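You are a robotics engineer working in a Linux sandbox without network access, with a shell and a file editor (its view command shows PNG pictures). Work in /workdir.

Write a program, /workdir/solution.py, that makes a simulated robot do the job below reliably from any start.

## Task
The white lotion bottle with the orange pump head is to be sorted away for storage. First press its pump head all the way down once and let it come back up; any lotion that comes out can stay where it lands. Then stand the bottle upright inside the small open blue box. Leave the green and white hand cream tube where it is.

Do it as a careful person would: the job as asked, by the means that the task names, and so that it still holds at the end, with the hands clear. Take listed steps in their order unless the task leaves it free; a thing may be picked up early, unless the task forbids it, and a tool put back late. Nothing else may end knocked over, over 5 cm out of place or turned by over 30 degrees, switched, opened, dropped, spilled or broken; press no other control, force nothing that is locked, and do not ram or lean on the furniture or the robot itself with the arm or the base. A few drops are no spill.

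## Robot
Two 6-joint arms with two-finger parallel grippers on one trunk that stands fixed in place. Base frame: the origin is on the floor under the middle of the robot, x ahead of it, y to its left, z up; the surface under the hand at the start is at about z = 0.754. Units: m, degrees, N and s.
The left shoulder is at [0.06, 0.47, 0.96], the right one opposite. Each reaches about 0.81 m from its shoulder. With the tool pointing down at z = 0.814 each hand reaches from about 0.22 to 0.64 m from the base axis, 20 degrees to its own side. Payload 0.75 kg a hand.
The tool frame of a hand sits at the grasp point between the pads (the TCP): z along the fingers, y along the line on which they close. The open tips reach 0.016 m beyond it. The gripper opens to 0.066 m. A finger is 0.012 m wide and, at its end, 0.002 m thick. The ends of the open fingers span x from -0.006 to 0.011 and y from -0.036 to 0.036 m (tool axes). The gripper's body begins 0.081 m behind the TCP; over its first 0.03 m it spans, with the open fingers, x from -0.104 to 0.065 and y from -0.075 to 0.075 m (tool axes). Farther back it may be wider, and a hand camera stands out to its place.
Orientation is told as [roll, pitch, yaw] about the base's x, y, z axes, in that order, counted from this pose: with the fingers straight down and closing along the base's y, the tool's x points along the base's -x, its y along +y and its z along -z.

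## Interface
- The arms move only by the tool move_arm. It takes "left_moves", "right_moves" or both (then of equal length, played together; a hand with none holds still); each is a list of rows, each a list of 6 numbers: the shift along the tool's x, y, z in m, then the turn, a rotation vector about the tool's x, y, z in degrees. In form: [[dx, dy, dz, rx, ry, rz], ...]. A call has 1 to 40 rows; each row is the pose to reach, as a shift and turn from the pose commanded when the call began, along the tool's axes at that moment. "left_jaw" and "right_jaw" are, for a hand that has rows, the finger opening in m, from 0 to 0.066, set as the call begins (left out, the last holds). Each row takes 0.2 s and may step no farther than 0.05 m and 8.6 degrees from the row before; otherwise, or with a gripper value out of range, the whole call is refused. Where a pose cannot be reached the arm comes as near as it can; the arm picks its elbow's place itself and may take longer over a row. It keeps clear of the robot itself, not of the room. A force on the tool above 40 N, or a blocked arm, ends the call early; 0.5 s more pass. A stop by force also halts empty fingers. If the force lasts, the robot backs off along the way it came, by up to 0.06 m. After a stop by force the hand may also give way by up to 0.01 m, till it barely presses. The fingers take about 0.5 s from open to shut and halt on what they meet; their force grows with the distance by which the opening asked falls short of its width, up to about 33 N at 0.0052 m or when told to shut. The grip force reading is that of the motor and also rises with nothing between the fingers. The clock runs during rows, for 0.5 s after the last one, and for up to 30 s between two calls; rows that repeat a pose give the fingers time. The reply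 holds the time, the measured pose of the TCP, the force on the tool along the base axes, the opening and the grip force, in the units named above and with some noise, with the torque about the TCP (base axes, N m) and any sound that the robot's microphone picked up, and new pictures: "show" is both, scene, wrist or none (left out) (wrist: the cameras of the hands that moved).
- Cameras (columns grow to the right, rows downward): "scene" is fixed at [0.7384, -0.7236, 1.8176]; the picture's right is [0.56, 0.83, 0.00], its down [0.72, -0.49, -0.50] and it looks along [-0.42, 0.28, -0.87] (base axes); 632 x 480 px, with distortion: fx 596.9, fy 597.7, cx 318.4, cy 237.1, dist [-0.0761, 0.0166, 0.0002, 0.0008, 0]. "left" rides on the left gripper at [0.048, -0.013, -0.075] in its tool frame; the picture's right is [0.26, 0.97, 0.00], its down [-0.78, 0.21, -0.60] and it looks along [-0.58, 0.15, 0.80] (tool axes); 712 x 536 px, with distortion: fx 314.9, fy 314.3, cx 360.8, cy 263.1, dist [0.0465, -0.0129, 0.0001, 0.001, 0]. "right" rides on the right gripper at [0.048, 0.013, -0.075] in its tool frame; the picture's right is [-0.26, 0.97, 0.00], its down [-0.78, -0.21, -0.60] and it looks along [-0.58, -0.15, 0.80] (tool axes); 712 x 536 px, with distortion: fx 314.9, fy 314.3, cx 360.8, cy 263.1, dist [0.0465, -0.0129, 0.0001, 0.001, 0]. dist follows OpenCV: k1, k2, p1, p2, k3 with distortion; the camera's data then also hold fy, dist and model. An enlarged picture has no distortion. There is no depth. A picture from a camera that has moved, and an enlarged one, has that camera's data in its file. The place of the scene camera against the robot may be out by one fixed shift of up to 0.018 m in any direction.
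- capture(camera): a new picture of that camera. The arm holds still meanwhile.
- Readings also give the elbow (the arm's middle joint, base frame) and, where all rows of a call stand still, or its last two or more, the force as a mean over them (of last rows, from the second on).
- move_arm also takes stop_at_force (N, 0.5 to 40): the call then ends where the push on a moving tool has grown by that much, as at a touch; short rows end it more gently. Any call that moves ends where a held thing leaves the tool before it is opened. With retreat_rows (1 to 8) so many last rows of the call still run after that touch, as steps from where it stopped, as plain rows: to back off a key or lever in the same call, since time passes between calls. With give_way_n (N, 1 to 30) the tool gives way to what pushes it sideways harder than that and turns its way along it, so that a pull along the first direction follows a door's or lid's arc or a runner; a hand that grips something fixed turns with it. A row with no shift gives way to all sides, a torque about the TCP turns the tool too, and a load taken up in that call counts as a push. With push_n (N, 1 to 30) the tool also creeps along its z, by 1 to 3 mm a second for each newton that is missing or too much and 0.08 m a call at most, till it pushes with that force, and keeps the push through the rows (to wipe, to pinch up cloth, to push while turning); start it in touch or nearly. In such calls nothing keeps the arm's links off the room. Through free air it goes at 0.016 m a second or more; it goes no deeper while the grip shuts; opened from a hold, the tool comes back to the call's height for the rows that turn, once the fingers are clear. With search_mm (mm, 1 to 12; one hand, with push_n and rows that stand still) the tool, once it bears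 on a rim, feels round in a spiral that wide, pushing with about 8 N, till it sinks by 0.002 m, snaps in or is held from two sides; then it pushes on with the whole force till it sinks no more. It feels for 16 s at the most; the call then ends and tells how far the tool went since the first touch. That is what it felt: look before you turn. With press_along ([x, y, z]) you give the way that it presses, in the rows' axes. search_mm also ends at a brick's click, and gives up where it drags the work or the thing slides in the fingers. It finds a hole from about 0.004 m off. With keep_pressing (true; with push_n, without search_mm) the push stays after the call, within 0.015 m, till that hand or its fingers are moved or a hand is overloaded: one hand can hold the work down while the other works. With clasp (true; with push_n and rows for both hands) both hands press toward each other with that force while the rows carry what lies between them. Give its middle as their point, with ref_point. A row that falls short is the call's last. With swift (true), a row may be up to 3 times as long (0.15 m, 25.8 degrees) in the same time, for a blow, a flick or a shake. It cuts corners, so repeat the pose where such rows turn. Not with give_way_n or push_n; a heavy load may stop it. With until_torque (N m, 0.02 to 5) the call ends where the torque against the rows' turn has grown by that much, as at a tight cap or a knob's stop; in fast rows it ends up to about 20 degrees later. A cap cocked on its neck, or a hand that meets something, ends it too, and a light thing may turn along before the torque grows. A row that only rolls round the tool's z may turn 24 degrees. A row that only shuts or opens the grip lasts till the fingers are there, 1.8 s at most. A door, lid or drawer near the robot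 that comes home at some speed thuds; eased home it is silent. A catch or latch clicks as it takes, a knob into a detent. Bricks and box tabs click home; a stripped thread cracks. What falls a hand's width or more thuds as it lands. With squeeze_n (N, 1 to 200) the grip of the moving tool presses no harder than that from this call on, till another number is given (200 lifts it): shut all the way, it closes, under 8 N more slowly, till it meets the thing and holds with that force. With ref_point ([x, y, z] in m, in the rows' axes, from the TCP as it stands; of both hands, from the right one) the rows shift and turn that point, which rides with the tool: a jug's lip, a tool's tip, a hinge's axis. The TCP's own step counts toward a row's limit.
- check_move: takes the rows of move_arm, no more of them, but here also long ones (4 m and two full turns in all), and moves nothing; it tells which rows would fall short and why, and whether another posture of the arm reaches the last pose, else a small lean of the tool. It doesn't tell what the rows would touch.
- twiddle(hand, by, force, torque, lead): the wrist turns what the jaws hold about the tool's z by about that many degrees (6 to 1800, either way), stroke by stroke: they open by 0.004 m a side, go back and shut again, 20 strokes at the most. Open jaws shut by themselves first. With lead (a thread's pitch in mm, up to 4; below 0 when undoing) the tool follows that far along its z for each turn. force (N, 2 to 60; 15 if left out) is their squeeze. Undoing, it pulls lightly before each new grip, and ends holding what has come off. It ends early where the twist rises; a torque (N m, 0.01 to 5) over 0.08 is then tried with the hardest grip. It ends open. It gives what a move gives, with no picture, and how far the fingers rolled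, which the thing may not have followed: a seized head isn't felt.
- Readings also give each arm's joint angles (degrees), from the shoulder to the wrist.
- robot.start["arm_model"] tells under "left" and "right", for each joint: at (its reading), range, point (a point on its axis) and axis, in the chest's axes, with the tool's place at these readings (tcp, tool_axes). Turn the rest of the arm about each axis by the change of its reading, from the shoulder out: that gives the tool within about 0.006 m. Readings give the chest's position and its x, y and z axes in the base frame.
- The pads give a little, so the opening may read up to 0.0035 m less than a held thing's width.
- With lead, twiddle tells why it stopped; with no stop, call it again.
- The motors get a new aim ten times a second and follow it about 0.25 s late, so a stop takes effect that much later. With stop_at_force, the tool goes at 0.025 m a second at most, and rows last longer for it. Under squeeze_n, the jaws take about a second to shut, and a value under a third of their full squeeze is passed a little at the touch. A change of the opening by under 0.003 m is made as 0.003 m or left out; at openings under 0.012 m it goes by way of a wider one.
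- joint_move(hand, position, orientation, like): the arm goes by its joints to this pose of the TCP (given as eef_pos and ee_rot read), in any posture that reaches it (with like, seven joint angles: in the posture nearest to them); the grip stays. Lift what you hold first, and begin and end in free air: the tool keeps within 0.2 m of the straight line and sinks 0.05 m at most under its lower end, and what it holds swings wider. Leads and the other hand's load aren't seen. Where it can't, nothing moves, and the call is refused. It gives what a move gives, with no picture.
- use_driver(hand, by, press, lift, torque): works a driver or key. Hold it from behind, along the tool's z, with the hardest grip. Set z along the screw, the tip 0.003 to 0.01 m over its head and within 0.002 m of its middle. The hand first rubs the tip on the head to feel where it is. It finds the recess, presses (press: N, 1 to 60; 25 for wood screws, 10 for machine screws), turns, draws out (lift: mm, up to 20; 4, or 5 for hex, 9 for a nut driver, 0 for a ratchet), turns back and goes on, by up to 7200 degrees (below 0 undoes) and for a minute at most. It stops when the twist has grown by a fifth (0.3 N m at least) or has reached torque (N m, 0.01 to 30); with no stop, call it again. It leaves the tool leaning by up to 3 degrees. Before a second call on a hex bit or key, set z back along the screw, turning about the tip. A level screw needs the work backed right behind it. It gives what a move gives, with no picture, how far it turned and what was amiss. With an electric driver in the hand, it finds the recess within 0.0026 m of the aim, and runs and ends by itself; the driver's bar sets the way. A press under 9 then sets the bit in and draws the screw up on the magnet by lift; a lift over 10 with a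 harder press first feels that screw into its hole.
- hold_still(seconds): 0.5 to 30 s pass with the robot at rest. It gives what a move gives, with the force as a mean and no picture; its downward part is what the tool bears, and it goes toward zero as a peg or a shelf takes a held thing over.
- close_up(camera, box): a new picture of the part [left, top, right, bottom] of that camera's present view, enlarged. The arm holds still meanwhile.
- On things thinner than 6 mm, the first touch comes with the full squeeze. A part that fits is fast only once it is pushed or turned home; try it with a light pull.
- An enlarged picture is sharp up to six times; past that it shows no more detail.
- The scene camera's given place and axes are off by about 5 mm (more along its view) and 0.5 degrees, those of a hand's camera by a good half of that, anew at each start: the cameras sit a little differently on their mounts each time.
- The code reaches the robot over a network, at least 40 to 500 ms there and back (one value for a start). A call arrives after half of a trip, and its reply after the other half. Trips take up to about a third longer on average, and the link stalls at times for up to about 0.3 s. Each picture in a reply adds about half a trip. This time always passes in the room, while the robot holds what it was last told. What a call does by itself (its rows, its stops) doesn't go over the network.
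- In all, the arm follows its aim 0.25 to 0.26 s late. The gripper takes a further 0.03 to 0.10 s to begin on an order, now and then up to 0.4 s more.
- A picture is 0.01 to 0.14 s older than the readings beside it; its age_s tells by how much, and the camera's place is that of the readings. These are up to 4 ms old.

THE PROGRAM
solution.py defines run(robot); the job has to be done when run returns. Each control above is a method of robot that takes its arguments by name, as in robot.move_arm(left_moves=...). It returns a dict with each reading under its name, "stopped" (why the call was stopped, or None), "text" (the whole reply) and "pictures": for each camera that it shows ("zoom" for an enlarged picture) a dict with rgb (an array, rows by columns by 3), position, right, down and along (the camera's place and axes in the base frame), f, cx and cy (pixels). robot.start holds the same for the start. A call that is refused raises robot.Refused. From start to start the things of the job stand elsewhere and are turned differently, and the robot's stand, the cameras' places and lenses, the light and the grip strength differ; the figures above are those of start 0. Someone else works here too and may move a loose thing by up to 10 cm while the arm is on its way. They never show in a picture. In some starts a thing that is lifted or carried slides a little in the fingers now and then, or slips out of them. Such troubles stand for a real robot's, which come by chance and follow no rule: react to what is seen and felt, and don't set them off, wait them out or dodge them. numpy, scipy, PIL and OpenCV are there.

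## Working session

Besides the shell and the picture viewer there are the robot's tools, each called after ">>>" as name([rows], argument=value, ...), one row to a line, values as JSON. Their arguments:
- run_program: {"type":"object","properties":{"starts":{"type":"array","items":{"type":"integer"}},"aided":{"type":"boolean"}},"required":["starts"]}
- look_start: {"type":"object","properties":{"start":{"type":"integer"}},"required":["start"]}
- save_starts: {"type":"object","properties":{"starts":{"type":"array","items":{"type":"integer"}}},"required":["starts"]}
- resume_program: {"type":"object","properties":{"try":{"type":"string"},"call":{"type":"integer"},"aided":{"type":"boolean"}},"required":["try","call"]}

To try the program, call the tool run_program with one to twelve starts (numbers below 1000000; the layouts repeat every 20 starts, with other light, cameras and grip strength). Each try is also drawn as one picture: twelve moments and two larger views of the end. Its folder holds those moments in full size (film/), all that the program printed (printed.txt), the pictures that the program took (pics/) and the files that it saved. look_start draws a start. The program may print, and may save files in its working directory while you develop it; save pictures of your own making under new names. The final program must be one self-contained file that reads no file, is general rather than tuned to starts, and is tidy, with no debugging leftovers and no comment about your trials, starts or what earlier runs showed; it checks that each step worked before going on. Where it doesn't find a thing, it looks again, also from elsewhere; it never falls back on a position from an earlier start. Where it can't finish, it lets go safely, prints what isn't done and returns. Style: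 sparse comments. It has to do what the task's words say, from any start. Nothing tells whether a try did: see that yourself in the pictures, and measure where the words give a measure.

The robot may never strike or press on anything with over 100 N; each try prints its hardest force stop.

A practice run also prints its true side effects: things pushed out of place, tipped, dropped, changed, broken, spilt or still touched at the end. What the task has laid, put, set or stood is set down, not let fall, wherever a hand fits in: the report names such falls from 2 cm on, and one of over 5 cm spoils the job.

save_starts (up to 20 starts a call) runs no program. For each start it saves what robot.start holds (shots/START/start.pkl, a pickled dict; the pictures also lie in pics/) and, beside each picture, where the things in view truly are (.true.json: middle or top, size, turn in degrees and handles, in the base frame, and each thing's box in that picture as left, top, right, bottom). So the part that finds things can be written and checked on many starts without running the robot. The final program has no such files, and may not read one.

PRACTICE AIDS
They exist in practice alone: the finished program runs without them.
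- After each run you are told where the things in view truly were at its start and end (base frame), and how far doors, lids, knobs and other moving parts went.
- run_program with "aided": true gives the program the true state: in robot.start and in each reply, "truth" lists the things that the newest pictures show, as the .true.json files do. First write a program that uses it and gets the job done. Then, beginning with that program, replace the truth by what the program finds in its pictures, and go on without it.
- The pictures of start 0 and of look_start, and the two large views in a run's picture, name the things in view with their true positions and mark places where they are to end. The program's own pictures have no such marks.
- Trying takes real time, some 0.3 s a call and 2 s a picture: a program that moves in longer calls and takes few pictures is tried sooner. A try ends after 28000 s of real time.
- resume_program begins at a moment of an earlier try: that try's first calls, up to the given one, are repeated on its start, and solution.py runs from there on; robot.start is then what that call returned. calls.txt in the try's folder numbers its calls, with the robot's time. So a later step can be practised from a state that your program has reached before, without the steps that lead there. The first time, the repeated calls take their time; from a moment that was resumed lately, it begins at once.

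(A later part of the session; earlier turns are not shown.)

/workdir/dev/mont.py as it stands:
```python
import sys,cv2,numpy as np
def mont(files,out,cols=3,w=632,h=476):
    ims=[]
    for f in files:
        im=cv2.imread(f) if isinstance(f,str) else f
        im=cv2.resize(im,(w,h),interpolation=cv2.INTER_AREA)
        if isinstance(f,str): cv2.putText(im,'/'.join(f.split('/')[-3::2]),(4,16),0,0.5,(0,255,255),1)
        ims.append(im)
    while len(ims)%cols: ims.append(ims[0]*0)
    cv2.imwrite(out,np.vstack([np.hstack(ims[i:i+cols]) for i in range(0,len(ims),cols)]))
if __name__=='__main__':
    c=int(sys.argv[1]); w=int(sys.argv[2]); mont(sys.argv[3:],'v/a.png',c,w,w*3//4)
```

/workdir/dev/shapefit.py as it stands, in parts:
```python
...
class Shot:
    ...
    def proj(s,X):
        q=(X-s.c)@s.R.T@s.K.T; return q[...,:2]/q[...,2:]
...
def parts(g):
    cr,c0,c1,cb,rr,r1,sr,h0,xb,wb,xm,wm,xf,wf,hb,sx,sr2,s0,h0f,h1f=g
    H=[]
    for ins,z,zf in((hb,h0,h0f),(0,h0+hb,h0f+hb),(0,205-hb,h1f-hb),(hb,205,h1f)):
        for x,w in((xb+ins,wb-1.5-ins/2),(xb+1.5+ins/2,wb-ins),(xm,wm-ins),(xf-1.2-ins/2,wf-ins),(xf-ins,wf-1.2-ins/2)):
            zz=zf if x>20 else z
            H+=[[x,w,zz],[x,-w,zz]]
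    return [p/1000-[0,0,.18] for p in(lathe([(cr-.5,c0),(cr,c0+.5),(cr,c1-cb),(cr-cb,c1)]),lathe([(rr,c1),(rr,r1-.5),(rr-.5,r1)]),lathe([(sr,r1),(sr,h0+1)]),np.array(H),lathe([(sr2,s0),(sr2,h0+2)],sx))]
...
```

View /workdir/v/a.png

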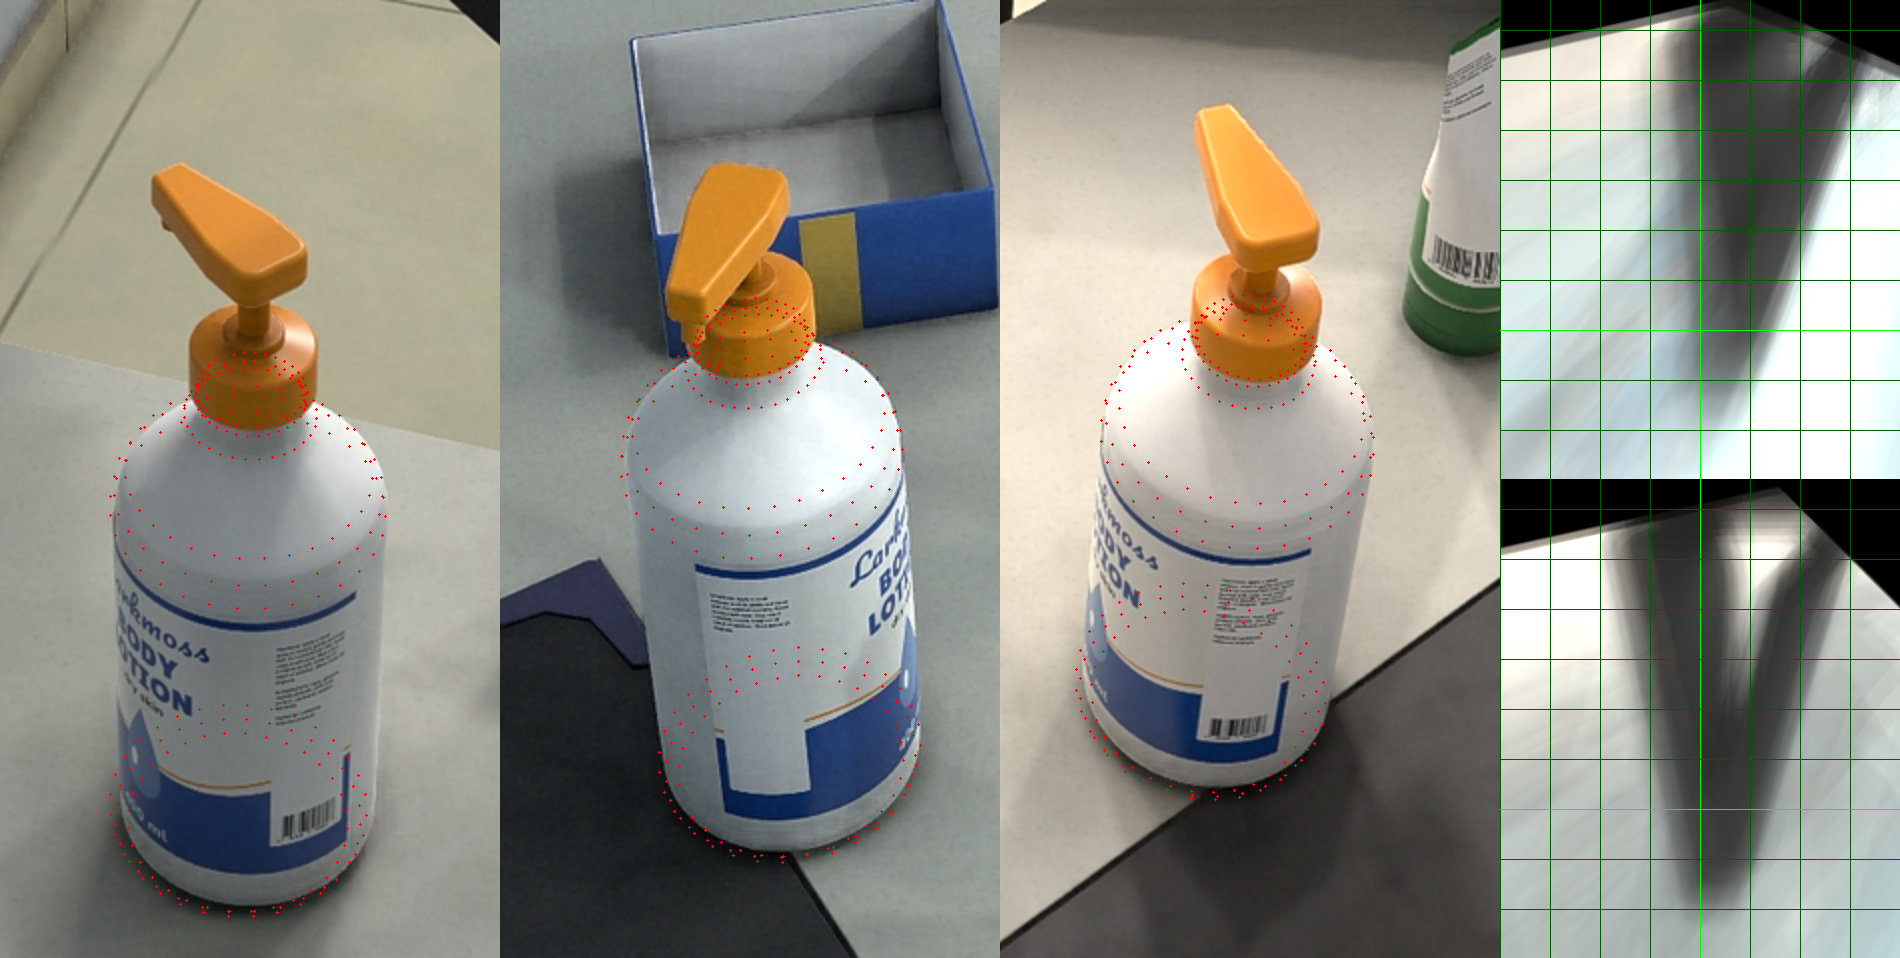

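```bash
cd /workdir; cat > dev/fingerfit.py <<'EOF'
from shapefit import *
def toolshot(s,h,p=None):
    p=dict(p or s['pictures'][h]); R=Rot.from_euler('xyz',s[h+'_ee_rot'],degrees=True).as_matrix()@np.diag([-1,1,-1.])
    sh=Shot(p); sg=1 if h=='right' else -1
    sh.c=np.array([.048,.013*sg,-.075]); sh.R=sh.R@R; sh.w=s[h+'_grip_width']
    sh.c0=R.T@(p['position']-s[h+'_eef_pos'])
    sh.g=np.log(cv2.cvtColor(sh.rgb,cv2.COLOR_RGB2GRAY).astype(np.float32)+8)
    return sh
S=[toolshot(pickle.load(open(f'shots/{i}/start.pkl','rb')),h) for i in range(20) for h in('right','left')]
ids=list(range(40))
for t,r in pickle.load(open('runs/003_start0/log.pkl','rb'))[1:]:
    if 'right' in r['pictures'] and 'right_ee_rot' in r: S.append(toolshot(r,'right')); ids.append(0); print(S[-1].w,S[-1].c0)
sh=S[0]
def ray(u): 
    q=cv2.undistortPoints(np.array([[u]],float),sh.K,np.array([0.0465,-0.0129,0.0001,0.001,0]))[0,0]; return np.r_[q,1]@sh.R
M=np.array([1,-1,1])
def tri(a,b):
    r1,r2=ray(a)*M,ray(b); t=np.linalg.lstsq(np.c_[r1,-r2],sh.c-sh.c*M,rcond=None)[0]; return sh.c+t[1]*r2
def onl(a0,a1,b0,b1,z):
    n1=np.cross(ray(a0)*M,ray(a1)*M); n2=np.cross(ray(b0),ray(b1))
    return np.linalg.solve([n1,n2,[0,0,1]],[n1@(sh.c*M),n2@sh.c,z])
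F=np.array([onl((264,250),(205,535),(468,203),(655,535),-.04),tri((264,250),(468,203)),tri((251,226),(466,171)),onl((251,226),(100,310),(466,171),(620,184),-.015)])
print(F); F=np.array([[-.011,.033,-.04],[0,.033,.016],[.008,.033,.016],[.017,.043,-.015]])
F[:,1]-=.033
def pts(F,w):
    P=[];T=[];I=[]
    for sg in(1,-1):
        G=(F+[0,w/2,0])*[1,sg,1]
        for k,n in((0,24),(1,5),(2,16)):
            t=np.linspace(.06,.97,n) if k!=1 else np.linspace(.2,.8,n)
            P+=list(G[k]+t[:,None]*(G[k+1]-G[k])); T+=[(G[k+1]-G[k])*sg]*n; I+=[(sg,k)]*n
    return np.array(P),np.array(T),np.array(I)
def nrm(sh,P,T):
    t=sh.proj(P+T*.01)-sh.proj(P); t/=np.linalg.norm(t,axis=1)[:,None]; return np.c_[t[:,1],-t[:,0]]
def samp(g,q): return map_coordinates(g,[q[...,1],q[...,0]],order=1,mode='nearest')
G=np.mgrid[-10:10.1:1,-8:8.1:1,-14:14.1:1].reshape(3,-1).T/1000
for it in range(3):
    obs=[];D=np.zeros((40,6))
    for sh,i in zip(S,ids):
        P,T,I=pts(F,sh.w); n=nrm(sh,P,T); g=cv2.GaussianBlur(sh.g,(0,0),2)
        if len(obs)<40:
            q=sh.proj(P[None]-G[:,None]); k=8 if it==0 else 3
            sc=np.clip(samp(g,q+k*n)-samp(g,q-k*n),-.2,.8).mean(1); D[i,:3]=G[sc.argmax()]
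        q=sh.proj(P-D[i,:3]); o=np.arange(-14,14.1,.5); g=cv2.GaussianBlur(np.exp(sh.g),(0,0),1)
        d=np.diff(samp(g,q[:,None]+o[:,None]*n[:,None]),axis=1); ok=(d.max(1)>3)&(q.min(1)>15)&(q[:,0]<697)&(q[:,1]<520)
        obs.append(((q+(o[d.argmax(1)]+.25)[:,None]*n)[ok],I[ok]))
    def res(v,each=False):
        F=v[:12].reshape(4,3); D=v[12:].reshape(40,6); out=[]
        for sh,i,(q,I) in zip(S,ids,obs):
            E={sg:sh.proj(((F+[0,sh.w/2,0])*[1,sg,1]-D[i,:3]-sh.c)@Rot.from_rotvec(D[i,3:]).as_matrix()+sh.c) for sg in(1,-1)}
            E=np.array([E[-1],E[1]]); a=E[(I[:,0]+1)//2,I[:,1]]; e=E[(I[:,0]+1)//2,I[:,1]+1]-a; r=q-a
            out.append((e[:,0]*r[:,1]-e[:,1]*r[:,0])/np.linalg.norm(e,axis=1))
        if each: return out
        return np.concatenate(out+[(D/([.003]*3+[.004]*3)).ravel(),[(F[0,2]+.04)*1e4,(F[3,2]+.015)*1e4]])
    o=least_squares(res,np.r_[F.ravel(),D.ravel()],x_scale=.001,loss='soft_l1',f_scale=1.5,max_nfev=20); F=o.x[:12].reshape(4,3); D=o.x[12:].reshape(40,6)
    print(F*1000,'\n',np.array([np.median(abs(r)) for r in res(o.x,True)]).round(1)); print(D.mean(0)*1000,D.std(0)*1000,abs(D).max(0)*1000)
print(D[:12,:3]*1000)
EOF
time python3 dev/fingerfit.py
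```

```text
0.066 [ 0.048   0.013  -0.0736]
0.0 [ 0.048   0.0127 -0.0736]
0.0658 [ 0.0482  0.0127 -0.0734]
0.0315 [ 0.0483  0.0127 -0.0737]
0.0315 [ 0.0481  0.013  -0.0736]
0.0315 [ 0.0481  0.0131 -0.0737]
0.066 [ 0.0478  0.013  -0.0735]
0.066 [ 0.0481  0.0131 -0.0737]
[[-0.0227  0.04   -0.04  ]
 [-0.0015  0.0335  0.0127]
 [ 0.0084  0.0337  0.0134]
 [ 0.0119  0.0518 -0.015 ]]
[[-22.5556   5.9817 -40.1062]
 [ -2.2245   0.6701  19.5283]
 [  8.2109   0.7634  20.1003]
 [ 15.1568  16.7316 -15.0028]] 
 [0.4 0.4 0.2 0.4 0.3 0.4 0.3 0.2 0.2 0.2 0.2 0.3 0.3 0.3 0.2 0.2 0.3 0.2 0.2 0.2 0.2 0.2 0.2 0.3 0.2 0.2 0.2 0.3 0.4 1.5 0.3 0.2 0.2 0.2 0.2 0.3 0.2 0.2 0.2 0.2 0.3 2.5 0.5 0.6 0.6 0.6 0.2 0.3]
[ 0.8533  0.6264  1.4943 -0.4699  0.0003  0.7088] [2.6637 1.5701 4.0359 1.5632 0.4996 2.4049] [ 5.8243  4.6542 10.9513  3.8169  1.159   9.4553]
[[-22.7515   5.8249 -40.    ]
 [ -3.0951   0.6974  18.0882]
 [  7.2473   0.9669  18.778 ]
 [ 14.0704  15.5687 -15.    ]] 
 [0.4 0.3 0.1 0.4 0.2 0.4 0.2 0.1 0.2 0.2 0.2 0.2 0.2 0.1 0.2 0.2 0.2 0.2 0.2 0.2 0.2 0.1 0.2 0.1 0.1 0.2 0.1 0.2 0.3 0.3 0.2 0.2 0.2 0.2 0.2 0.2 0.2 0.2 0.2 0.2 0.4 2.7 0.4 0.6 0.6 0.5 0.3 0.4]
[ 0.0121  0.647  -0.0971 -0.6977  0.0424  1.3956] [2.7028 1.6642 4.0825 3.4368 2.0455 7.1202] [ 5.9558  4.6109 10.9279  9.8379  6.2821 35.7858]
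[[-22.6381   5.785  -40.    ]
 [ -3.0741   0.6943  18.0227]
 [  7.3603   0.8894  18.4831]
 [ 14.1623  15.3449 -15.    ]] 
 [0.3 0.2 0.2 0.4 0.2 0.3 0.2 0.3 0.1 0.1 0.2 0.3 0.2 0.2 0.2 0.2 0.2 0.2 0.2 0.2 0.2 0.1 0.2 0.2 0.1 0.2 0.2 0.3 0.3 0.3 0.2 0.1 0.2 0.2 0.1 0.3 0.2 0.2 0.2 0.1 0.3 2.6 0.4 0.5 0.5 0.4 0.2 0.3]
[ 0.0027  0.6309 -0.0945 -0.715   0.0107  1.294 ] [2.6446 1.6942 3.9138 3.3352 2.1665 8.8601] [ 5.8785  5.0553  9.5993 10.0219  5.3087 40.3165]
[[-0.8934  0.4406  3.6215]
 [ 4.8981 -1.6102 -4.8722]
 [ 1.2236 -0.304   2.6739]
 [ 3.1041  3.6562 -9.5993]
 [-2.0807  0.9022  3.9425]
 [ 1.584   2.6416 -1.5777]
 [-0.4761 -0.1907 -4.6814]
 [ 0.8347  1.143   3.6131]
 [-1.1096  0.9041  0.3318]
 [ 5.0362  0.7525 -5.8679]
 [-2.3166 -2.1998  0.625 ]
 [-5.8785  4.2305  4.9263]]
real	0m45.743s
user	0m53.958s
sys	0m0.955s
```

```bash
cd /workdir; cat > dev/p1_vision.py <<'EOF'
"""Press the lotion pump once, then stand the bottle in the blue box."""
from dataclasses import dataclass, replace

import cv2
import numpy as np
from scipy.ndimage import map_coordinates
from scipy.optimize import least_squares
from scipy.spatial.transform import Rotation

UP = np.array([0.0, 0.0, 1.0])
TOOL_DOWN = np.diag([-1.0, 1.0, -1.0])
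ROUGH_TABLE_Z = 0.75

# The bottle, in heights above its foot.
HEAD_TOP = 0.205
COLLAR_MID = 0.165
COLLAR_RADIUS = 0.0162
BODY_RADIUS = 0.036
STROKE = 0.013

BOX_HALF = 0.055
BOX_HEIGHT = 0.05
BOX_FLOOR = 0.004
TUBE_HEIGHT = 0.14
TUBE_RADIUS = 0.032

JAW_OPEN = 0.066
# A finger's outline in tool axes, y counted from its pad: inner edge, tip, outer ridge.
FINGER = np.array([[-22.6, 5.8, -42.2], [-3.1, 0.7, 15.8], [7.4, 0.9, 16.3], [14.2, 15.3, -17.2]]) / 1000


def unit(v):
    return v / (np.linalg.norm(v, axis=-1, keepdims=True) + 1e-12)


def turn(vector):
    return Rotation.from_rotvec(vector).as_matrix()


def rotvec(matrix):
    return Rotation.from_matrix(matrix).as_rotvec()


def turn_between(a, b):
    axis = np.cross(a, b)
    return turn(unit(axis) * np.arctan2(np.linalg.norm(axis), a @ b))


def flat(v):
    return float(np.hypot(v[0], v[1]))


def bearing(v):
    return float(np.degrees(np.arctan2(v[1], v[0])))


def lathe(profile, x=0.0):
    a = np.linspace(0, 2 * np.pi, 32, endpoint=False)
    return np.vstack([np.c_[x + r * np.cos(a), r * np.sin(a), np.full(32, z)] for r, z in profile])


def head_shape():
    points = []
    for inset, z in ((0.7, 194.7), (0, 195.4), (0, 204.3), (0.7, 205.0)):
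        for x, y in ((-10 + inset, 8.3), (-8.5, 9.8 - inset), (4.8, 10.8 - inset),
                     (36.4, 5 - inset), (37.6 - inset, 3.8)):
            points += [(x, y, z), (x, -y, z)]
    return np.array(points)


def from_collar(*parts_mm):
    return [part / 1000 - COLLAR_MID * UP for part in parts_mm]


# Convex parts about the collar's middle, with the nozzle along x.
FIXED_PARTS = from_collar(lathe([(15.7, 157.9), (16.2, 158.4), (16.2, 171.8), (7, 174.5)]),
                          lathe([(6.8, 172), (6.8, 177.2), (6.3, 177.7)]),
                          lathe([(4, 177), (4, 192)]))
SLIDING_PARTS = from_collar(head_shape(), lathe([(2.6, 188.3), (2.6, 197)], 34.8), lathe([(4, 190), (4, 196)]))
BODY, = from_collar(lathe([(31, 0), (34.5, 2), (36, 6), (36, 118), (35, 125), (32, 131), (17, 150)]))


@dataclass
class Bottle:
    collar: np.ndarray
    axes: np.ndarray
    sunk: float = 0.0
    quality: float = 0.0

    def at(self, height, ahead=0.0):
        return self.collar + self.axes @ [ahead, 0, height - COLLAR_MID]

    def place(self, part):
        return part @ self.axes.T + self.collar

    def pump(self):
        return [self.place(p) for p in FIXED_PARTS + [p - self.sunk * UP for p in SLIDING_PARTS]]

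    @property
    def lean(self):
        return float(np.degrees(np.arccos(np.clip(self.axes[2, 2], -1, 1))))


@dataclass
class Box:
    centre: np.ndarray
    yaw: float
    quality: float


class View:
    """An undistorted picture with its camera; the rows of axes are right, down and along."""

    def __init__(self, picture, position, axes):
        self.position, self.axes = position, axes
        self.lens = np.array([[picture["f"], 0, picture["cx"]],
                              [0, picture.get("fy", picture["f"]), picture["cy"]], [0, 0, 1]])
        rgb = np.ascontiguousarray(picture["rgb"])
        self.clear = np.ones(rgb.shape[:2], np.uint8)
        if picture.get("dist") is not None:
            dist = np.array(picture["dist"], float)
            rgb, self.clear = cv2.undistort(rgb, self.lens, dist), cv2.undistort(self.clear, self.lens, dist)
        self.clear = cv2.erode(self.clear, np.ones((3, 3)), borderValue=0)
        self.rgb = cv2.GaussianBlur(rgb.astype(np.float32) / 255, (0, 0), 0.8)
        self.hue, self.sat, self.val = cv2.split(cv2.cvtColor(self.rgb, cv2.COLOR_RGB2HSV))

    def project(self, points):
        q = (points - self.position) @ (self.lens @ self.axes).T
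        return q[..., :2] / np.maximum(q[..., 2:], 1e-3)

    def ray(self, pixel):
        return unit(np.linalg.solve(self.lens, [pixel[0], pixel[1], 1]) @ self.axes)

    def on_level(self, pixel, z):
        ray = self.ray(pixel)
        return self.position + ray * (z - self.position[2]) / min(ray[2], -1e-3)

    def scale(self, point):
        return self.lens[0, 0] / max((point - self.position) @ self.axes[2], 0.02)

    def cover(self, parts, grow=0):
        mask = np.zeros_like(self.clear)
        for part in parts:
            hull = cv2.convexHull(np.clip(self.project(part), -1e4, 1e4).round().astype(np.int32))
            cv2.fillConvexPoly(mask, hull, 1)
            if grow:
                cv2.polylines(mask, [hull], True, 1, 2 * int(np.ceil(grow)))
        return mask > 0

    def coloured(self, hues, sat, val):
        return (self.hue > hues[0]) & (self.hue < hues[1]) & (self.sat > sat) & (self.val > val) & (self.clear > 0)


def sample(image, pixels):
    return map_coordinates(image, [pixels[..., 1], pixels[..., 0]], order=1, mode="nearest")


def blobs(mask, least):
    """The connected patches of a mask as (mask, middle), largest first."""
    count, labels, stats, middles = cv2.connectedComponentsWithStats(mask.astype(np.uint8))
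    order = sorted(range(1, count), key=lambda k: -stats[k, cv2.CC_STAT_AREA])
    return [(labels == k, middles[k]) for k in order[:12] if stats[k, cv2.CC_STAT_AREA] >= least]


def grid(*reach_and_step):
    ticks = [np.arange(-round(r / s), round(r / s) + 1) * s for r, s in reach_and_step]
    return np.stack(np.meshgrid(*ticks), -1).reshape(-1, len(ticks))


def fingers(width):
    return [(FINGER + [0, width / 2, 0]) * [1, side, 1] for side in (1, -1)]


def mount_error(views):
    """The shift of a hand camera that puts the open fingers on their edges in views given in tool axes."""
    points, tangents = [], []
    for side, outline in zip((1, -1), fingers(JAW_OPEN)):
        for k, count in enumerate((20, 8, 16)):
            edge = outline[k + 1] - outline[k]
            points += [outline[k] + t * edge for t in np.linspace(0.1, 0.9, count)]
            tangents += [edge * side * 0.01] * count
    points = np.array(points)
    normals = unit(views[0].project(points + tangents) - views[0].project(points)) @ [[0, -1], [1, 0]]
    greys = [np.log(view.rgb.mean(2) + 0.1) for view in views]
    best = np.zeros(3)
    for reach, step, gap in ((0.0144, 0.0012, 6), (0.003, 0.0005, 3), (0.001, 0.0002, 2)):
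        shifts = best + grid((reach * 0.8, step), (reach * 0.6, step), (reach * 1.2, step))
        pixels = views[0].project(points - shifts[:, None])
        score = 0
        for grey in greys:
            grey = cv2.GaussianBlur(grey, (0, 0), gap / 2)
            rise = sample(grey, pixels + gap * normals) - sample(grey, pixels - gap * normals)
            score = score + np.tanh(rise * 1.5).mean(1)
        best = shifts[np.argmax(score)]
    return best


def orange_patches(view):
    mask = view.coloured((15, 39), 0.55, 0.13).astype(np.uint8)
    mask = cv2.morphologyEx(mask, cv2.MORPH_OPEN, np.ones((3, 3)))
    return [(patch, middle) for patch, middle in blobs(mask, 20)
            if np.median(view.hue[patch]) < 37.5 and np.median(view.sat[patch]) > 0.6]


def pump_outline(view, near):
    """The orange mask around a point, and those points of its outline that no finger of this hand borders."""
    reach = 0.06 * view.scale(near)
    patches = [p for p, middle in orange_patches(view) if np.linalg.norm(middle - view.project(near)) < reach]
    if not patches:
        return None, []
    hue, val = np.median(view.hue[patches[0]]), np.median(view.val[patches[0]])
    around = cv2.dilate(np.any(patches, 0).astype(np.uint8), np.ones((9, 9))) > 0
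    mask = (view.coloured((hue - 14, hue + 7), 0.48, 0.3 * val) & around).astype(np.uint8)
    mask = cv2.morphologyEx(cv2.medianBlur(mask, 3), cv2.MORPH_CLOSE, np.ones((3, 3)))
    redness = view.rgb[..., 0] - view.rgb[..., 2]
    free = cv2.erode(view.clear, np.ones((7, 7)))
    steps = np.arange(-3, 3.1, 0.5)
    points = [np.zeros((0, 2))]
    for contour in cv2.findContours(mask, cv2.RETR_EXTERNAL, cv2.CHAIN_APPROX_NONE)[0]:
        if len(contour) < 16:
            continue
        cv2.drawContours(mask, [contour], -1, 1, -1)
        c = contour[:, 0]
        normals = unit((np.roll(c, -3, 0) - np.roll(c, 3, 0)).astype(float)) @ [[0, 1], [-1, 0]]
        fall = np.maximum(-np.diff(sample(redness, c[:, None] + steps[:, None] * normals[:, None])), 0) ** 2
        offset = fall @ (steps[:-1] + 0.25) / (fall.sum(1) + 1e-12)
        points.append((c + offset[:, None] * normals)[free[c[:, 1], c[:, 0]] > 0])
    points = np.vstack(points)
    return mask > 0, points[::max(1, len(points) // 120)]


def outside(view, parts, pixels):
    """How far pixels lie outside the joint outline of convex parts."""
    gaps = []
    for part in parts:
        q = view.project(part)
        hull = q[cv2.convexHull(q.astype(np.float32), returnPoints=False)[:, 0]]
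        normals = unit(np.roll(hull, -1, 0) - hull) @ [[0, -1], [1, 0]]
        gaps.append((pixels @ normals.T - (normals * hull).sum(1)).max(1))
    return np.min(gaps, 0)


def fit_pump(view, guess, shift, lean, any_yaw=False, pressed=False):
    """The bottle whose pump matches the orange outline; shift (m) and lean (degrees) are the guess's doubts."""
    middle = guess.at(0.185)
    mask, pixels = pump_outline(view, middle)
    if len(pixels) < 25:
        return None
    noise = max(0.5, 0.00025 * view.scale(middle))
    doubt = np.r_[np.broadcast_to(shift, 3), np.radians([lean, lean, 60]), 0.02 if pressed else 1e-5]
    lit = (view.clear > 0) & (view.val > 0.45 * np.median(view.val[mask]))

    def bottle(x):
        return Bottle(guess.collar + x[:3], turn([x[3], x[4], 0]) @ guess.axes @ turn(UP * x[5]), guess.sunk + x[6])

    def misfit(x, soft):
        gap = outside(view, bottle(x).pump(), pixels) / (noise * soft)
        knee = np.where(gap > 0, 2.0, 1.0)
        return np.r_[0.5 * np.sign(gap) * knee * np.sqrt(np.log1p((gap / knee) ** 2)), (x - wanted(x)) / doubt]

    def wanted(x):
        return np.r_[np.zeros(5), x[5] * any_yaw, 0]

    def solve(x, soft, rounds):
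        return least_squares(misfit, x, x_scale=[0.005] * 3 + [0.05, 0.05, 0.2, 0.005], args=(soft,),
                             max_nfev=rounds, ftol=1e-3)

    def rated(x):
        found = bottle(solve(solve(x, 3, 12).x, 1, 20).x)
        close = np.mean(np.abs(outside(view, found.pump(), pixels)) < 2.5 * noise)
        drawn = view.cover(found.pump())
        overlap = (drawn & mask).sum() / ((drawn & lit) | mask).sum()
        return replace(found, quality=float(close * overlap))

    start = np.array([1e-3] * 5 + [0.1, 0])
    best = rated(solve(start, 10, 12).x)
    if any_yaw and best.quality < 0.8:
        rough = [solve(start + np.eye(7)[5] * yaw, 10, 10) for yaw in np.radians(np.arange(45, 360, 45))]
        rough.sort(key=lambda result: result.cost)
        best = max([best] + [rated(result.x) for result in rough[:2]], key=lambda found: found.quality)
    return best


def box_marks(view, centre, yaw, gap):
    """Points about the box's centre: on its blue walls, on its blue rim, and just beside these."""
    sight = unit(centre + BOX_HEIGHT / 2 * UP - view.position)
    corners = np.array([[1, 1, 0], [-1, 1, 0], [-1, -1, 0], [1, -1, 0]]) * BOX_HALF @ turn(UP * yaw).T
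    facing = [-unit(corners[k] + corners[k - 1]) @ sight for k in range(4)]
    along = np.linspace(0.06, 0.94, 8)[:, None]
    top = BOX_HEIGHT * UP
    points, weights = [], []

    def edge(a, b, inward, depth, weight):
        normal = unit(np.cross(b - a, sight))
        normal *= np.sign(normal @ inward)
        line = a + along * (b - a)
        points.extend([line + depth * normal, line - gap * normal])
        weights.extend([weight] * len(line) + [-weight] * len(line))

    for k in range(4):
        a, b = corners[k - 1], corners[k]
        depth = min(gap, facing[k] * BOX_HEIGHT / 2)
        if facing[k] > 0.1:
            edge(a, b, UP, depth, 1)
            edge(a * 0.97 + top, b * 0.97 + top, -UP, depth, 1)
            for end, other, neighbour in ((a, b, k - 1), (b, a, (k + 1) % 4)):
                if facing[neighbour] <= 0.1:
                    edge(end, end + top, other - end, gap, 0.5)
        else:
            for inward in (UP + a + b, -UP - a - b):
                edge(a * 0.985 + top, b * 0.985 + top, inward, 0, 0.5)
    weights = np.array(weights)
    return np.vstack(points), weights / weights[weights > 0].sum()


def fit_box(view, guess, reach, bottle=None):
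    """The box on the level of the guess, within reach of it, whose edges match the picture's blue best."""
    blue = np.clip((view.sat - 0.25) / 0.2, 0, 1) * view.coloured((208, 232), 0.25, 0.05)
    if bottle is not None:
        blue[view.cover([bottle.place(BODY)], 0.004 * view.scale(bottle.collar))] = 0
    if blue.sum() < 20:
        return None
    scale = view.scale(guess)
    best = Box(np.array(guess, float), 0.0, 0.0)
    for span, step, swing, twist, gap in ((reach, 0.005, 45, 7.5, 0.007), (0.008, 0.002, 9, 3, 0.004),
                                          (0.003, 0.0007, 3, 1, 0.0025)):
        gap = max(gap, 2 / scale)
        image = cv2.GaussianBlur(blue, (0, 0), (gap / 2 - 0.001) * scale)
        centres = best.centre + grid((span, step), (span, step), (0, 1))
        found = []
        for yaw in best.yaw + np.radians(np.arange(-swing, swing + 0.1, twist)):
            points, weights = box_marks(view, best.centre, yaw, gap)
            score = sample(image, view.project(centres[:, None] + points)) @ weights
            found.append(Box(centres[score.argmax()], yaw, float(score.max())))
        best = max(found, key=lambda box: box.quality)
    return best
EOF
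cat > dev/t1.py <<'EOF'
import sys,pickle,time; sys.path.insert(0,'dev')
import p1_vision as V
from p1_vision import *
np.set_printoptions(precision=4,suppress=True,linewidth=200)
def view(p): return View(p,np.array(p['position']),np.array([p['right'],p['down'],p['along']]))
for run in('004_start5','004_start11','004_start4'):
    L=pickle.load(open(f'runs/{run}/log.pkl','rb')); T={t['name'][-5:]:t for t in L[1][1]['truth']}
    v=view(L[2][1]['pictures']['zoom']); c=np.array(T[' pump']['handles'][0])-[0,0,.04]
    g=v.on_level(orange_patches(v)[0][1],c[2]+.02)-[0,0,.02]
    t=time.time(); b=fit_pump(v,Bottle(g,np.eye(3)),[.03,.03,.012],.5,True); print((b.collar-c)*1000,b.quality,bearing(b.axes[:,0])-T['ottle']['yaw'],b.lean,time.time()-t)
    v=view(L[3][1]['pictures']['zoom']); v.position=v.position+c-b.collar; x=np.array(T['d box']['top'])-[0,0,.004]
    t=time.time(); bx=fit_box(v,x,.12); print((bx.centre-x)*1000,(np.degrees(bx.yaw)-T['d box']['yaw']+45)%90-45,bx.quality,time.time()-t)
    for h in (.046,.048,.05,.052,.054):
        o=[]
        for w in (.054,.055,.056,.057,.058,.059):
            V.BOX_HALF,V.BOX_HEIGHT=w,h; o.append(fit_box(v,bx.centre,.01).quality)
        print(h,np.array(o).round(2))
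    V.BOX_HALF,V.BOX_HEIGHT=.055,.05
for i in range(6):
    s=pickle.load(open(f'shots/{i}/start.pkl','rb'))
    for h in('right','left'):
        R=Rotation.from_euler('xyz',s[h+'_ee_rot'],degrees=True).as_matrix()@TOOL_DOWN; v=view(s['pictures'][h]); v.position=R.T@(v.position-s[h+'_eef_pos']); v.axes=v.axes@R
        t=time.time(); print(i,h,mount_error([v])*1000+[0,0,3.7],round(time.time()-t,2))
EOF
python3 dev/t1.py
```

```text
[0.0877 4.4637 5.3078] 0.7871403134332556 -178.88319732471564 0.44569389191902276 0.20134520530700684
[ 0.6 -1.4  0. ] -0.5 0.688452656016729 0.3959476947784424
0.046 [0.67 0.65 0.64 0.59 0.52 0.5 ]
0.048 [0.67 0.67 0.64 0.59 0.55 0.54]
0.05 [0.68 0.69 0.66 0.61 0.57 0.54]
0.052 [0.67 0.68 0.63 0.59 0.52 0.48]
0.054 [0.66 0.65 0.6  0.54 0.5  0.45]
[ 2.3418 14.2574  7.3531] 0.9792656218891322 179.4350289614056 0.16053319359934862 0.24783730506896973
[-0.6 -2.8  0. ] -0.5 0.586269410440921 0.4146876335144043
0.046 [0.31 0.45 0.49 0.36 0.41 0.4 ]
0.048 [0.33 0.53 0.49 0.38 0.42 0.39]
0.05 [0.35 0.59 0.48 0.42 0.41 0.39]
0.052 [0.43 0.65 0.47 0.42 0.41 0.39]
0.054 [0.48 0.64 0.43 0.42 0.41 0.38]
[-6.6865  0.8551 -5.2628] 0.8837017600980598 -178.91869970229365 0.029646204329273222 0.23722004890441895
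[-0.6  2.8  0. ] 1.5 0.4184945311844246 0.3932814598083496
0.046 [0.5  0.5  0.5  0.44 0.4  0.37]
0.048 [0.46 0.45 0.45 0.38 0.35 0.35]
0.05 [0.43 0.42 0.41 0.36 0.31 0.32]
0.052 [0.39 0.38 0.37 0.33 0.28 0.29]
0.054 [0.37 0.37 0.35 0.31 0.29 0.28]
0 right [-0.9  0.3  4. ] 0.15
0 left [ 5.4 -1.5 -3.4] 0.1
1 right [ 1.2 -0.5  3. ] 0.1
1 left [  6.    5.5 -14.1] 0.1
2 right [-2.1  1.   3.8] 0.12
2 left [1.9 2.9 0.4] 0.12
3 right [-0.3 -0.5 -4.1] 0.11
3 left [1.4 1.2 8.3] 0.11
4 right [-1.   1.   0.8] 0.13
4 left [ 5.2  0.7 -3.8] 0.11
5 right [-2.4 -2.4  0.8] 0.1
5 left [-2.6  3.6  1.9] 0.1
```

```bash
cd /workdir; cat > dev/t2.py <<'EOF'
import sys,pickle,time; sys.path.insert(0,'dev')
import p1_vision as V
from p1_vision import *
from mont import mont
np.set_printoptions(precision=4,suppress=True,linewidth=200)
def view(p): return View(p,np.array(p['position']),np.array([p['right'],p['down'],p['along']]))
ims=[];i2=[]
for run in('004_start5','004_start11','004_start4'):
    L=pickle.load(open(f'runs/{run}/log.pkl','rb')); T={t['name'][-5:]:t for t in L[1][1]['truth']}
    v=view(L[2][1]['pictures']['zoom']); c=np.array(T[' pump']['handles'][0])-[0,0,.04]
    g=v.on_level(orange_patches(v)[0][1],c[2]+.02)-[0,0,.02]
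    b=fit_pump(v,Bottle(g,np.eye(3)),[.03,.03,.012],.5,True)
    v=view(L[3][1]['pictures']['zoom']); v.position=v.position+c-b.collar; x=np.array(T['d box']['top'])-[0,0,.004]
    bx=fit_box(v,x,.12)
    im=np.ascontiguousarray((v.rgb[...,::-1]*400).clip(0,255).astype(np.uint8))
    p,w=box_marks(v,bx.centre,bx.yaw,.0025)
    for q,k in zip(v.project(p+bx.centre),w): cv2.circle(im,tuple(q.round().astype(int).tolist()),2,(0,255,0) if k>0 else (0,0,255),-1)
    ims.append(im); i2.append(np.dstack([((v.rgb[...,2]-v.rgb[...,0])/(v.rgb[...,2]+.02)*400).clip(0,255).astype(np.uint8)]*3))
mont(ims+i2,'v/a.png',3,560,424)
EOF
python3 dev/t2.py
```

```text
(no output)
```

View /workdir/v/a.png

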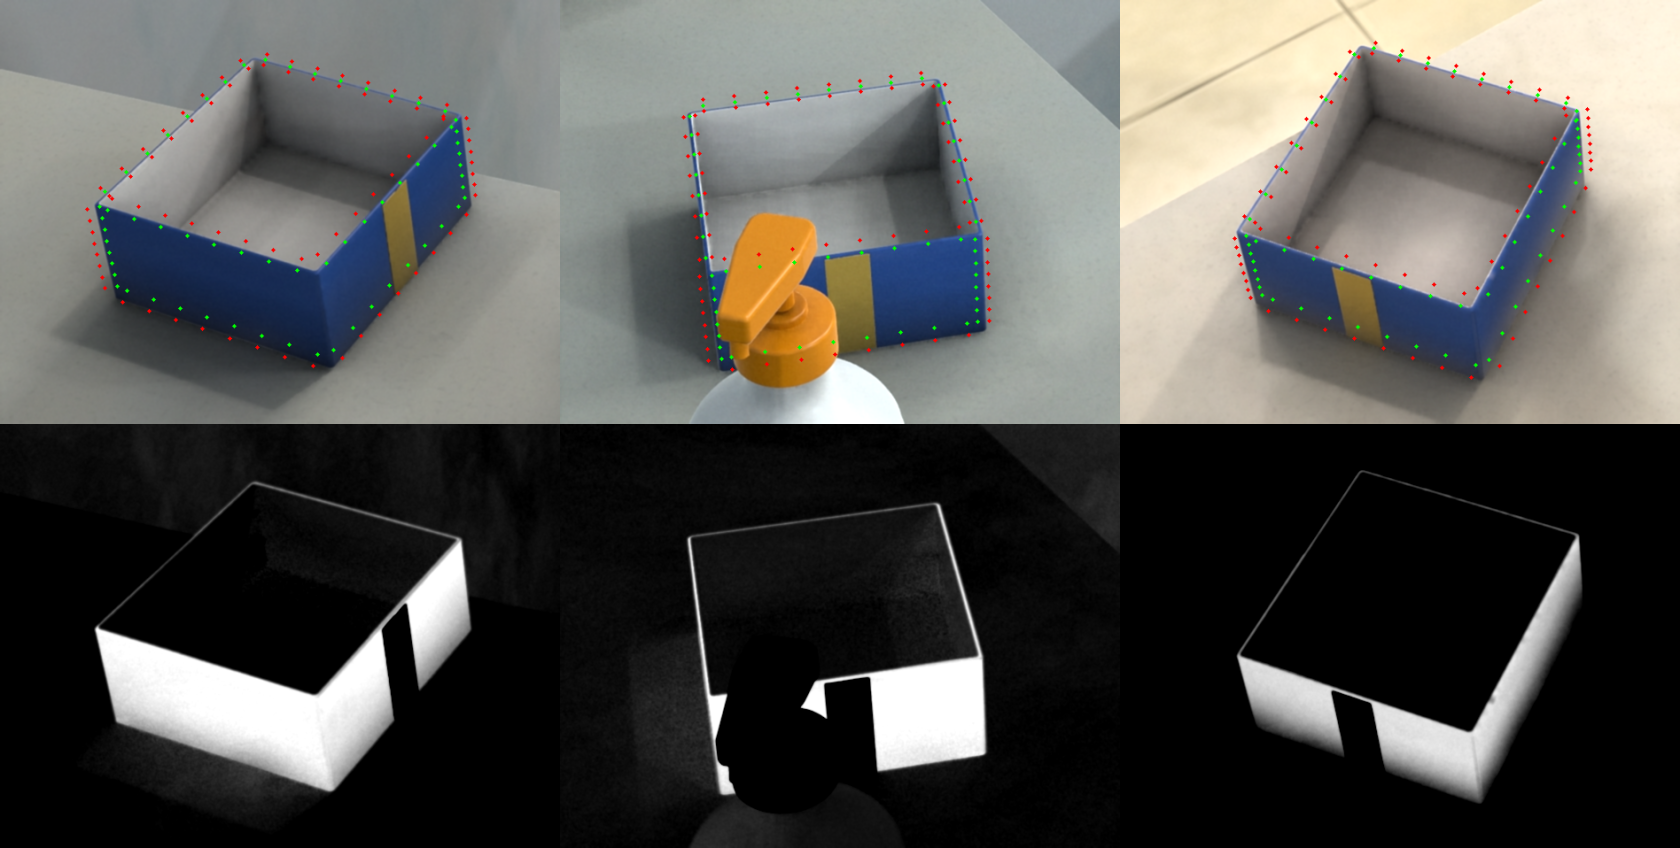

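```bash
cd /workdir; python3 - <<'EOF'
import re
s=open('dev/p1_vision.py').read()
s=s.replace("BOX_HEIGHT = 0.05\n","BOX_HEIGHT = 0.053\n")
a=s.index('def mount_error'); b=s.index('def orange_patches')
s=s[:a]+'''def mount_error(views):
    """The shift of a hand camera that puts the open fingers on their edges, from views given in tool axes."""
    points, tangents, weights = [], [], []
    for side, outline in zip((1, -1), fingers(JAW_OPEN)):
        for k, (count, first, last) in enumerate(((20, 0.1, 0.97), (6, 0.2, 0.8), (16, 0.03, 0.9))):
            edge = outline[k + 1] - outline[k]
            points += [outline[k] + t * edge for t in np.linspace(first, last, count)]
            tangents += [edge * side * 0.01] * count
            weights += [12 / count] * count
    points, weights, project = np.array(points), np.array(weights), views[0].project
    normals = unit(project(points + tangents) - project(points)) @ [[0, -1], [1, 0]]
    grey = np.max([view.val for view in views], 0)
    soft = cv2.GaussianBlur(np.log(grey + 0.05), (0, 0), 2)
    shifts = grid((0.012, 0.001), (0.009, 0.001), (0.018, 0.0015))
    pixels = project(points - shifts[:, None])
    rise = sample(soft, pixels + 5 * normals) - sample(soft, pixels - 5 * normals)
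    best = shifts[np.argmax(np.tanh(2 * rise) @ weights)]
    for reach in (10, 5):
        steps = np.arange(-reach, reach + 0.1, 0.25)
        pixels = project(points - best)
        slope = np.diff(sample(grey, pixels[:, None] + steps[:, None] * normals[:, None]))
        peak = np.maximum(slope - 0.6 * slope.max(1, keepdims=True), 0)
        edges = pixels + normals * (peak @ (steps[:-1] + 0.125) / (peak.sum(1) + 1e-12))[:, None]
        trust = np.clip(slope.max(1) / 0.004 - 0.5, 0, 1) * np.sqrt(weights) * sample(views[0].clear, edges)
        best = least_squares(lambda x: np.r_[((project(points - x) - edges) * normals).sum(1) * trust, x / 0.008],
                             best + 1e-4, x_scale=0.001, loss="soft_l1", f_scale=0.5).x
    return best


'''+s[b:]
a=s.index('def box_marks')
s=s[:a]+'''def box_marks(view, centre, yaw, gap):
    """Weighted points about the box's centre on both sides of its blue walls' edges, and points on its far rim."""
    sight = unit(centre + BOX_HEIGHT / 2 * UP - view.position)
    corners = np.array([[1, 1, 0], [-1, 1, 0], [-1, -1, 0], [1, -1, 0]]) * BOX_HALF @ turn(UP * yaw).T
    sides = (corners + np.roll(corners, 1, 0)) / 2
    facing = (unit(sides) * unit(view.position - centre - sides)).sum(1)
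    along = np.linspace(0.05, 0.95, 8)[:, None]
    top = BOX_HEIGHT * UP
    walls, weights, rim = [np.zeros((0, 3))], [], []

    def edge(a, b, inward, depth, weight):
        normal = unit(np.cross(b - a, sight))
        normal *= np.sign(normal @ inward)
        line = a + along * (b - a)
        walls.extend([line + depth * normal, line - gap * normal])
        weights.extend([weight] * len(line) + [-weight] * len(line))

    for k in range(4):
        a, b = corners[k - 1], corners[k]
        if facing[k] > 0.08:
            depth = min(gap, facing[k] * BOX_HEIGHT / 2)
            edge(a, b, UP, depth, facing[k])
            edge(a * 0.98 + top, b * 0.98 + top, -UP, depth, 1)
            for end, other, neighbour in ((a, b, k - 1), (b, a, (k + 1) % 4)):
                if facing[neighbour] <= 0.08:
                    edge(end, end + top, other - end, gap, 0.5)
        else:
            rim.append((a + along * (b - a)) * 0.99 + top)
    return np.vstack(walls), np.array(weights), np.vstack(rim)


def fit_box(view, guess, reach, bottle=None):
    """The box on the level of the guess, within reach of it, whose edges match the picture's blue best."""
    scale = view.scale(guess)
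    usable = view.clear > 0
    if bottle is not None:
        usable &= ~view.cover([bottle.place(BODY)] + bottle.pump(), 0.004 * view.scale(bottle.collar))
    blueness = (view.rgb[..., 2] - view.rgb[..., 0]) / (view.val + 0.04)
    blue = np.clip((blueness - 0.22) / 0.15, 0, 1) * (view.coloured((208, 232), 0.25, 0.05) & usable)
    size = 2 * int(0.002 * scale) + 5
    lines = cv2.morphologyEx(np.maximum(blueness, -0.2), cv2.MORPH_TOPHAT, np.ones((size, size)))
    light = cv2.blur(view.val, (size, size)) > 0.4 * np.percentile(view.val, 90)
    lines = np.clip((lines - 0.05) / 0.06, 0, 1) * (usable & light & (blueness > -0.03))
    best = Box(np.array(guess, float), 0.0, 0.0)
    for span, step, swing, twist, gap in ((reach, 0.005, 45, 7.5, 0.007), (0.008, 0.002, 9, 3, 0.004),
                                          (0.003, 0.0006, 3, 0.75, 0.002)):
        gap = max(gap, 1.5 / scale)
        wall_map = cv2.GaussianBlur(blue, (0, 0), gap * scale / 2)
        thick = np.ones((2 * int(0.4 * gap * scale) + 1,) * 2)
        rim_map = cv2.GaussianBlur(cv2.dilate(lines, thick), (0, 0), gap * scale / 3)
        rim_map -= cv2.GaussianBlur(rim_map, (0, 0), 2 * gap * scale)
        centres = best.centre + grid((span, step), (span, step), (0, 1))
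        found = []
        for yaw in best.yaw + np.radians(np.arange(-swing, swing + 0.1, twist)):
            walls, weights, rim = box_marks(view, best.centre, yaw, gap)
            score = sample(wall_map, view.project(centres[:, None] + walls)) @ weights
            score += 1.5 * sample(rim_map, view.project(centres[:, None] + rim)).sum(1)
            score /= weights[weights > 0].sum() + len(rim)
            found.append(Box(centres[score.argmax()], yaw, float(score.max())))
        best = max(found, key=lambda box: box.quality)
    return best


def find_tube(view, table_z):
    """Where the tube stands, by its green cap."""
    mask = cv2.morphologyEx(view.coloured((80, 160), 0.36, 0.06).astype(np.uint8), cv2.MORPH_OPEN, np.ones((3, 3)))
    for patch, middle in blobs(cv2.morphologyEx(mask, cv2.MORPH_CLOSE, np.ones((5, 5))), 15):
        spot = view.on_level(middle, table_z + 0.02)
        if flat(spot) < 1.2 and 0.012 < np.sqrt(patch.sum()) / view.scale(spot) < 0.07:
            return spot + 0.01 * unit((spot - view.position) * [1, 1, 0]) - 0.02 * UP
    return None
'''
open('dev/p1_vision.py','w').write(s)
EOF
cat > dev/t3.py <<'EOF'
import sys,pickle,time,json; sys.path.insert(0,'dev')
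from p1_vision import *
np.set_printoptions(precision=1,suppress=True,linewidth=200)
def view(p): return View(p,np.array(p['position']),np.array([p['right'],p['down'],p['along']]))
for i in range(20):
    s=pickle.load(open(f'shots/{i}/start.pkl','rb')); T={}
    for c in ['scene','right','left']:
        for x in json.load(open(f'shots/{i}/pics/000_{c}.true.json'))['things']: T[x['name'][-5:]]=x
    v=view(s['pictures']['scene']); c=np.array(T[' pump']['handles'][0])-[0,0,.04]
    P=orange_patches(v); g=v.on_level(P[0][1],.75+.185)-[0,0,.02]
    b=fit_pump(v,Bottle(g,np.eye(3)),[.03,.03,.012],.5,True)
    v.position=v.position+c-b.collar; x=np.array(T['d box']['top'])-[0,0,.004]
    out=[]
    for p,m in blobs(v.coloured((208,232),.42,.06)&~v.cover([Bottle(c,np.eye(3)).place(BODY)],3),10)[:4]:
        bx=fit_box(v,v.on_level(m,x[2]+.03)-[0,0,.03],.09,Bottle(c,b.axes)); out.append('%s %.2f'%(((bx.centre-x)*1000)[:2],bx.quality))
    t=find_tube(v,x[2]); 
    print(i,len(P),(b.collar-c)*1000,'q%.2f'%b.quality,'%.0f'%((bearing(b.axes[:,0])-T['ottle']['yaw'])%360-180),out,None if t is None else ((t-T[' tube']['centre'])[:2]*1000 if ' tube' in T and i!=19 else 'at %s'%(t*100)))
for run in('004_start5','004_start11','004_start4'):
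    L=pickle.load(open(f'runs/{run}/log.pkl','rb')); vs=[]; h='left'
    for _,s in L:
        if h in s['pictures']:
            R=Rotation.from_euler('xyz',s[h+'_ee_rot'],degrees=True).as_matrix()@TOOL_DOWN; v=view(s['pictures'][h]); v.position=R.T@(v.position-s[h+'_eef_pos']); v.axes=v.axes@R; vs.append(v)
    print([mount_error([v])*1000 for v in vs],mount_error(vs[:2])*1000)
s=pickle.load(open(f'shots/0/start.pkl','rb')); v=view(s['pictures']['scene']); print([v.on_level(p,.885)*100 for p in((207,257),(117,117),(628,20))],v.on_level((247,398),1.145)*100)
EOF
python3 dev/t3.py
```

```text
0 1 [ -8.    4.4 -20.3] q0.86 -1 ['[-0.8 -3.5] 0.49'] None
1 1 [-5.4 11.6 -9.8] q0.93 -1 ['[2.3 0.9] 0.40', '[2.  1.1] 0.40'] [6.8 7.4]
2 1 [-11.7   0.8  -6.7] q0.40 -2 ['[ 2.6 -2.6] 0.45', '[ 2.2 -2.9] 0.45'] None
3 1 [ -0.1  -6.6 -10.5] q0.91 -1 ['[-0.   0.8] 0.40', '[0.  0.5] 0.40'] None
4 1 [-15.4   0.6 -14.1] q0.85 -1 ['[6.2 0.7] 0.32', '[6.5 0.6] 0.32'] [15.5 -1.7]
5 1 [-4.6 -4.4 -2.6] q0.71 -1 ['[3.9 1.7] 0.46', '[4.5 1.7] 0.47'] [5.4 6.3]
6 1 [-11.5   4.   -6.2] q0.84 -2 ['[ 4.  -1.6] 0.49'] None
7 1 [-18.6   1.7 -12.9] q0.74 0 ['[-2.6 -2.9] 0.41', '[-2.7 -2.9] 0.41'] None
8 1 [ -9.3   8.1 -14.2] q0.68 2 ['[-2.4 -6.4] 0.22', '[-2.2 -6.6] 0.27'] None
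9 1 [-15.6  -2.5 -10.9] q0.50 -175 ['[ 1.9 -2.4] 0.45', '[ 2.  -2.4] 0.45'] [6.8 6.2]
10 1 [-9.2 -7.3 -2.9] q0.84 -1 ['[3.7 0.4] 0.38', '[3.7 0.5] 0.39'] [11.5 -0.4]
11 1 [4.7 8.4 2.6] q0.93 -0 ['[-0.8  0.5] 0.36', '[-0.8  0.2] 0.36'] None
12 1 [ 5.9  3.  -1.5] q0.73 -0 ['[2.5 3.3] 0.42', '[2.6 3.5] 0.40'] None
13 1 [-16.2  -2.7 -10.1] q0.48 4 ['[-0.6 -1.2] 0.47', '[-0.3 -0.8] 0.47'] None
14 1 [ 9.8 -8.  -5.2] q0.90 0 ['[-0.1 -1. ] 0.46', '[-0.2 -1.1] 0.46'] None
15 1 [ 3.6 15.1 -5.6] q0.71 154 ['[1.7 0.5] 0.38'] None
16 1 [-13.2   3.7  -2.4] q0.46 176 ['[-0.5 -0.6] 0.41', '[-0.2 -1. ] 0.41'] None
17 1 [ -8.5 -12.5   3.8] q0.86 1 ['[ 0.4 -2.3] 0.45', '[ 0.7 -2.3] 0.45'] [ 2.8 -4.4]
18 1 [ 12.  -15.4  -6.8] q0.93 -0 ['[ 3.4 -1.5] 0.45', '[ 2.9 -1.4] 0.45'] None
19 1 [19.9 27.2 -9.7] q0.87 -2 ['[1.7 4.6] 0.41'] None
[array([-2.6,  3.5, -1.7]), array([-5.6,  2.2,  5.5]), array([-5.6,  2.3,  5.4]), array([-6. ,  2.1,  5.5])] [-5.5  1.9  5.3]
[array([ 0.9, -0.4, -4.7]), array([ 1. , -0.6, -3.8]), array([ 0.6, -0.5, -3.9]), array([ 1. , -0.4, -3.9])] [ 0.8 -0.5 -3.8]
[array([ 5.4,  0.7, -8.3]), array([ 5.1,  0.6, -8.2]), array([ 5.1,  0.8, -7.8]), array([ 5.3,  0.8, -7.7])] [ 5.4  0.7 -7.9]
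[array([ 21.4, -60.6,  88.5]), array([-17.5, -60.2,  88.5]), array([21.4, 48.8, 88.5])] [ 54.4 -68.9 114.5]
```

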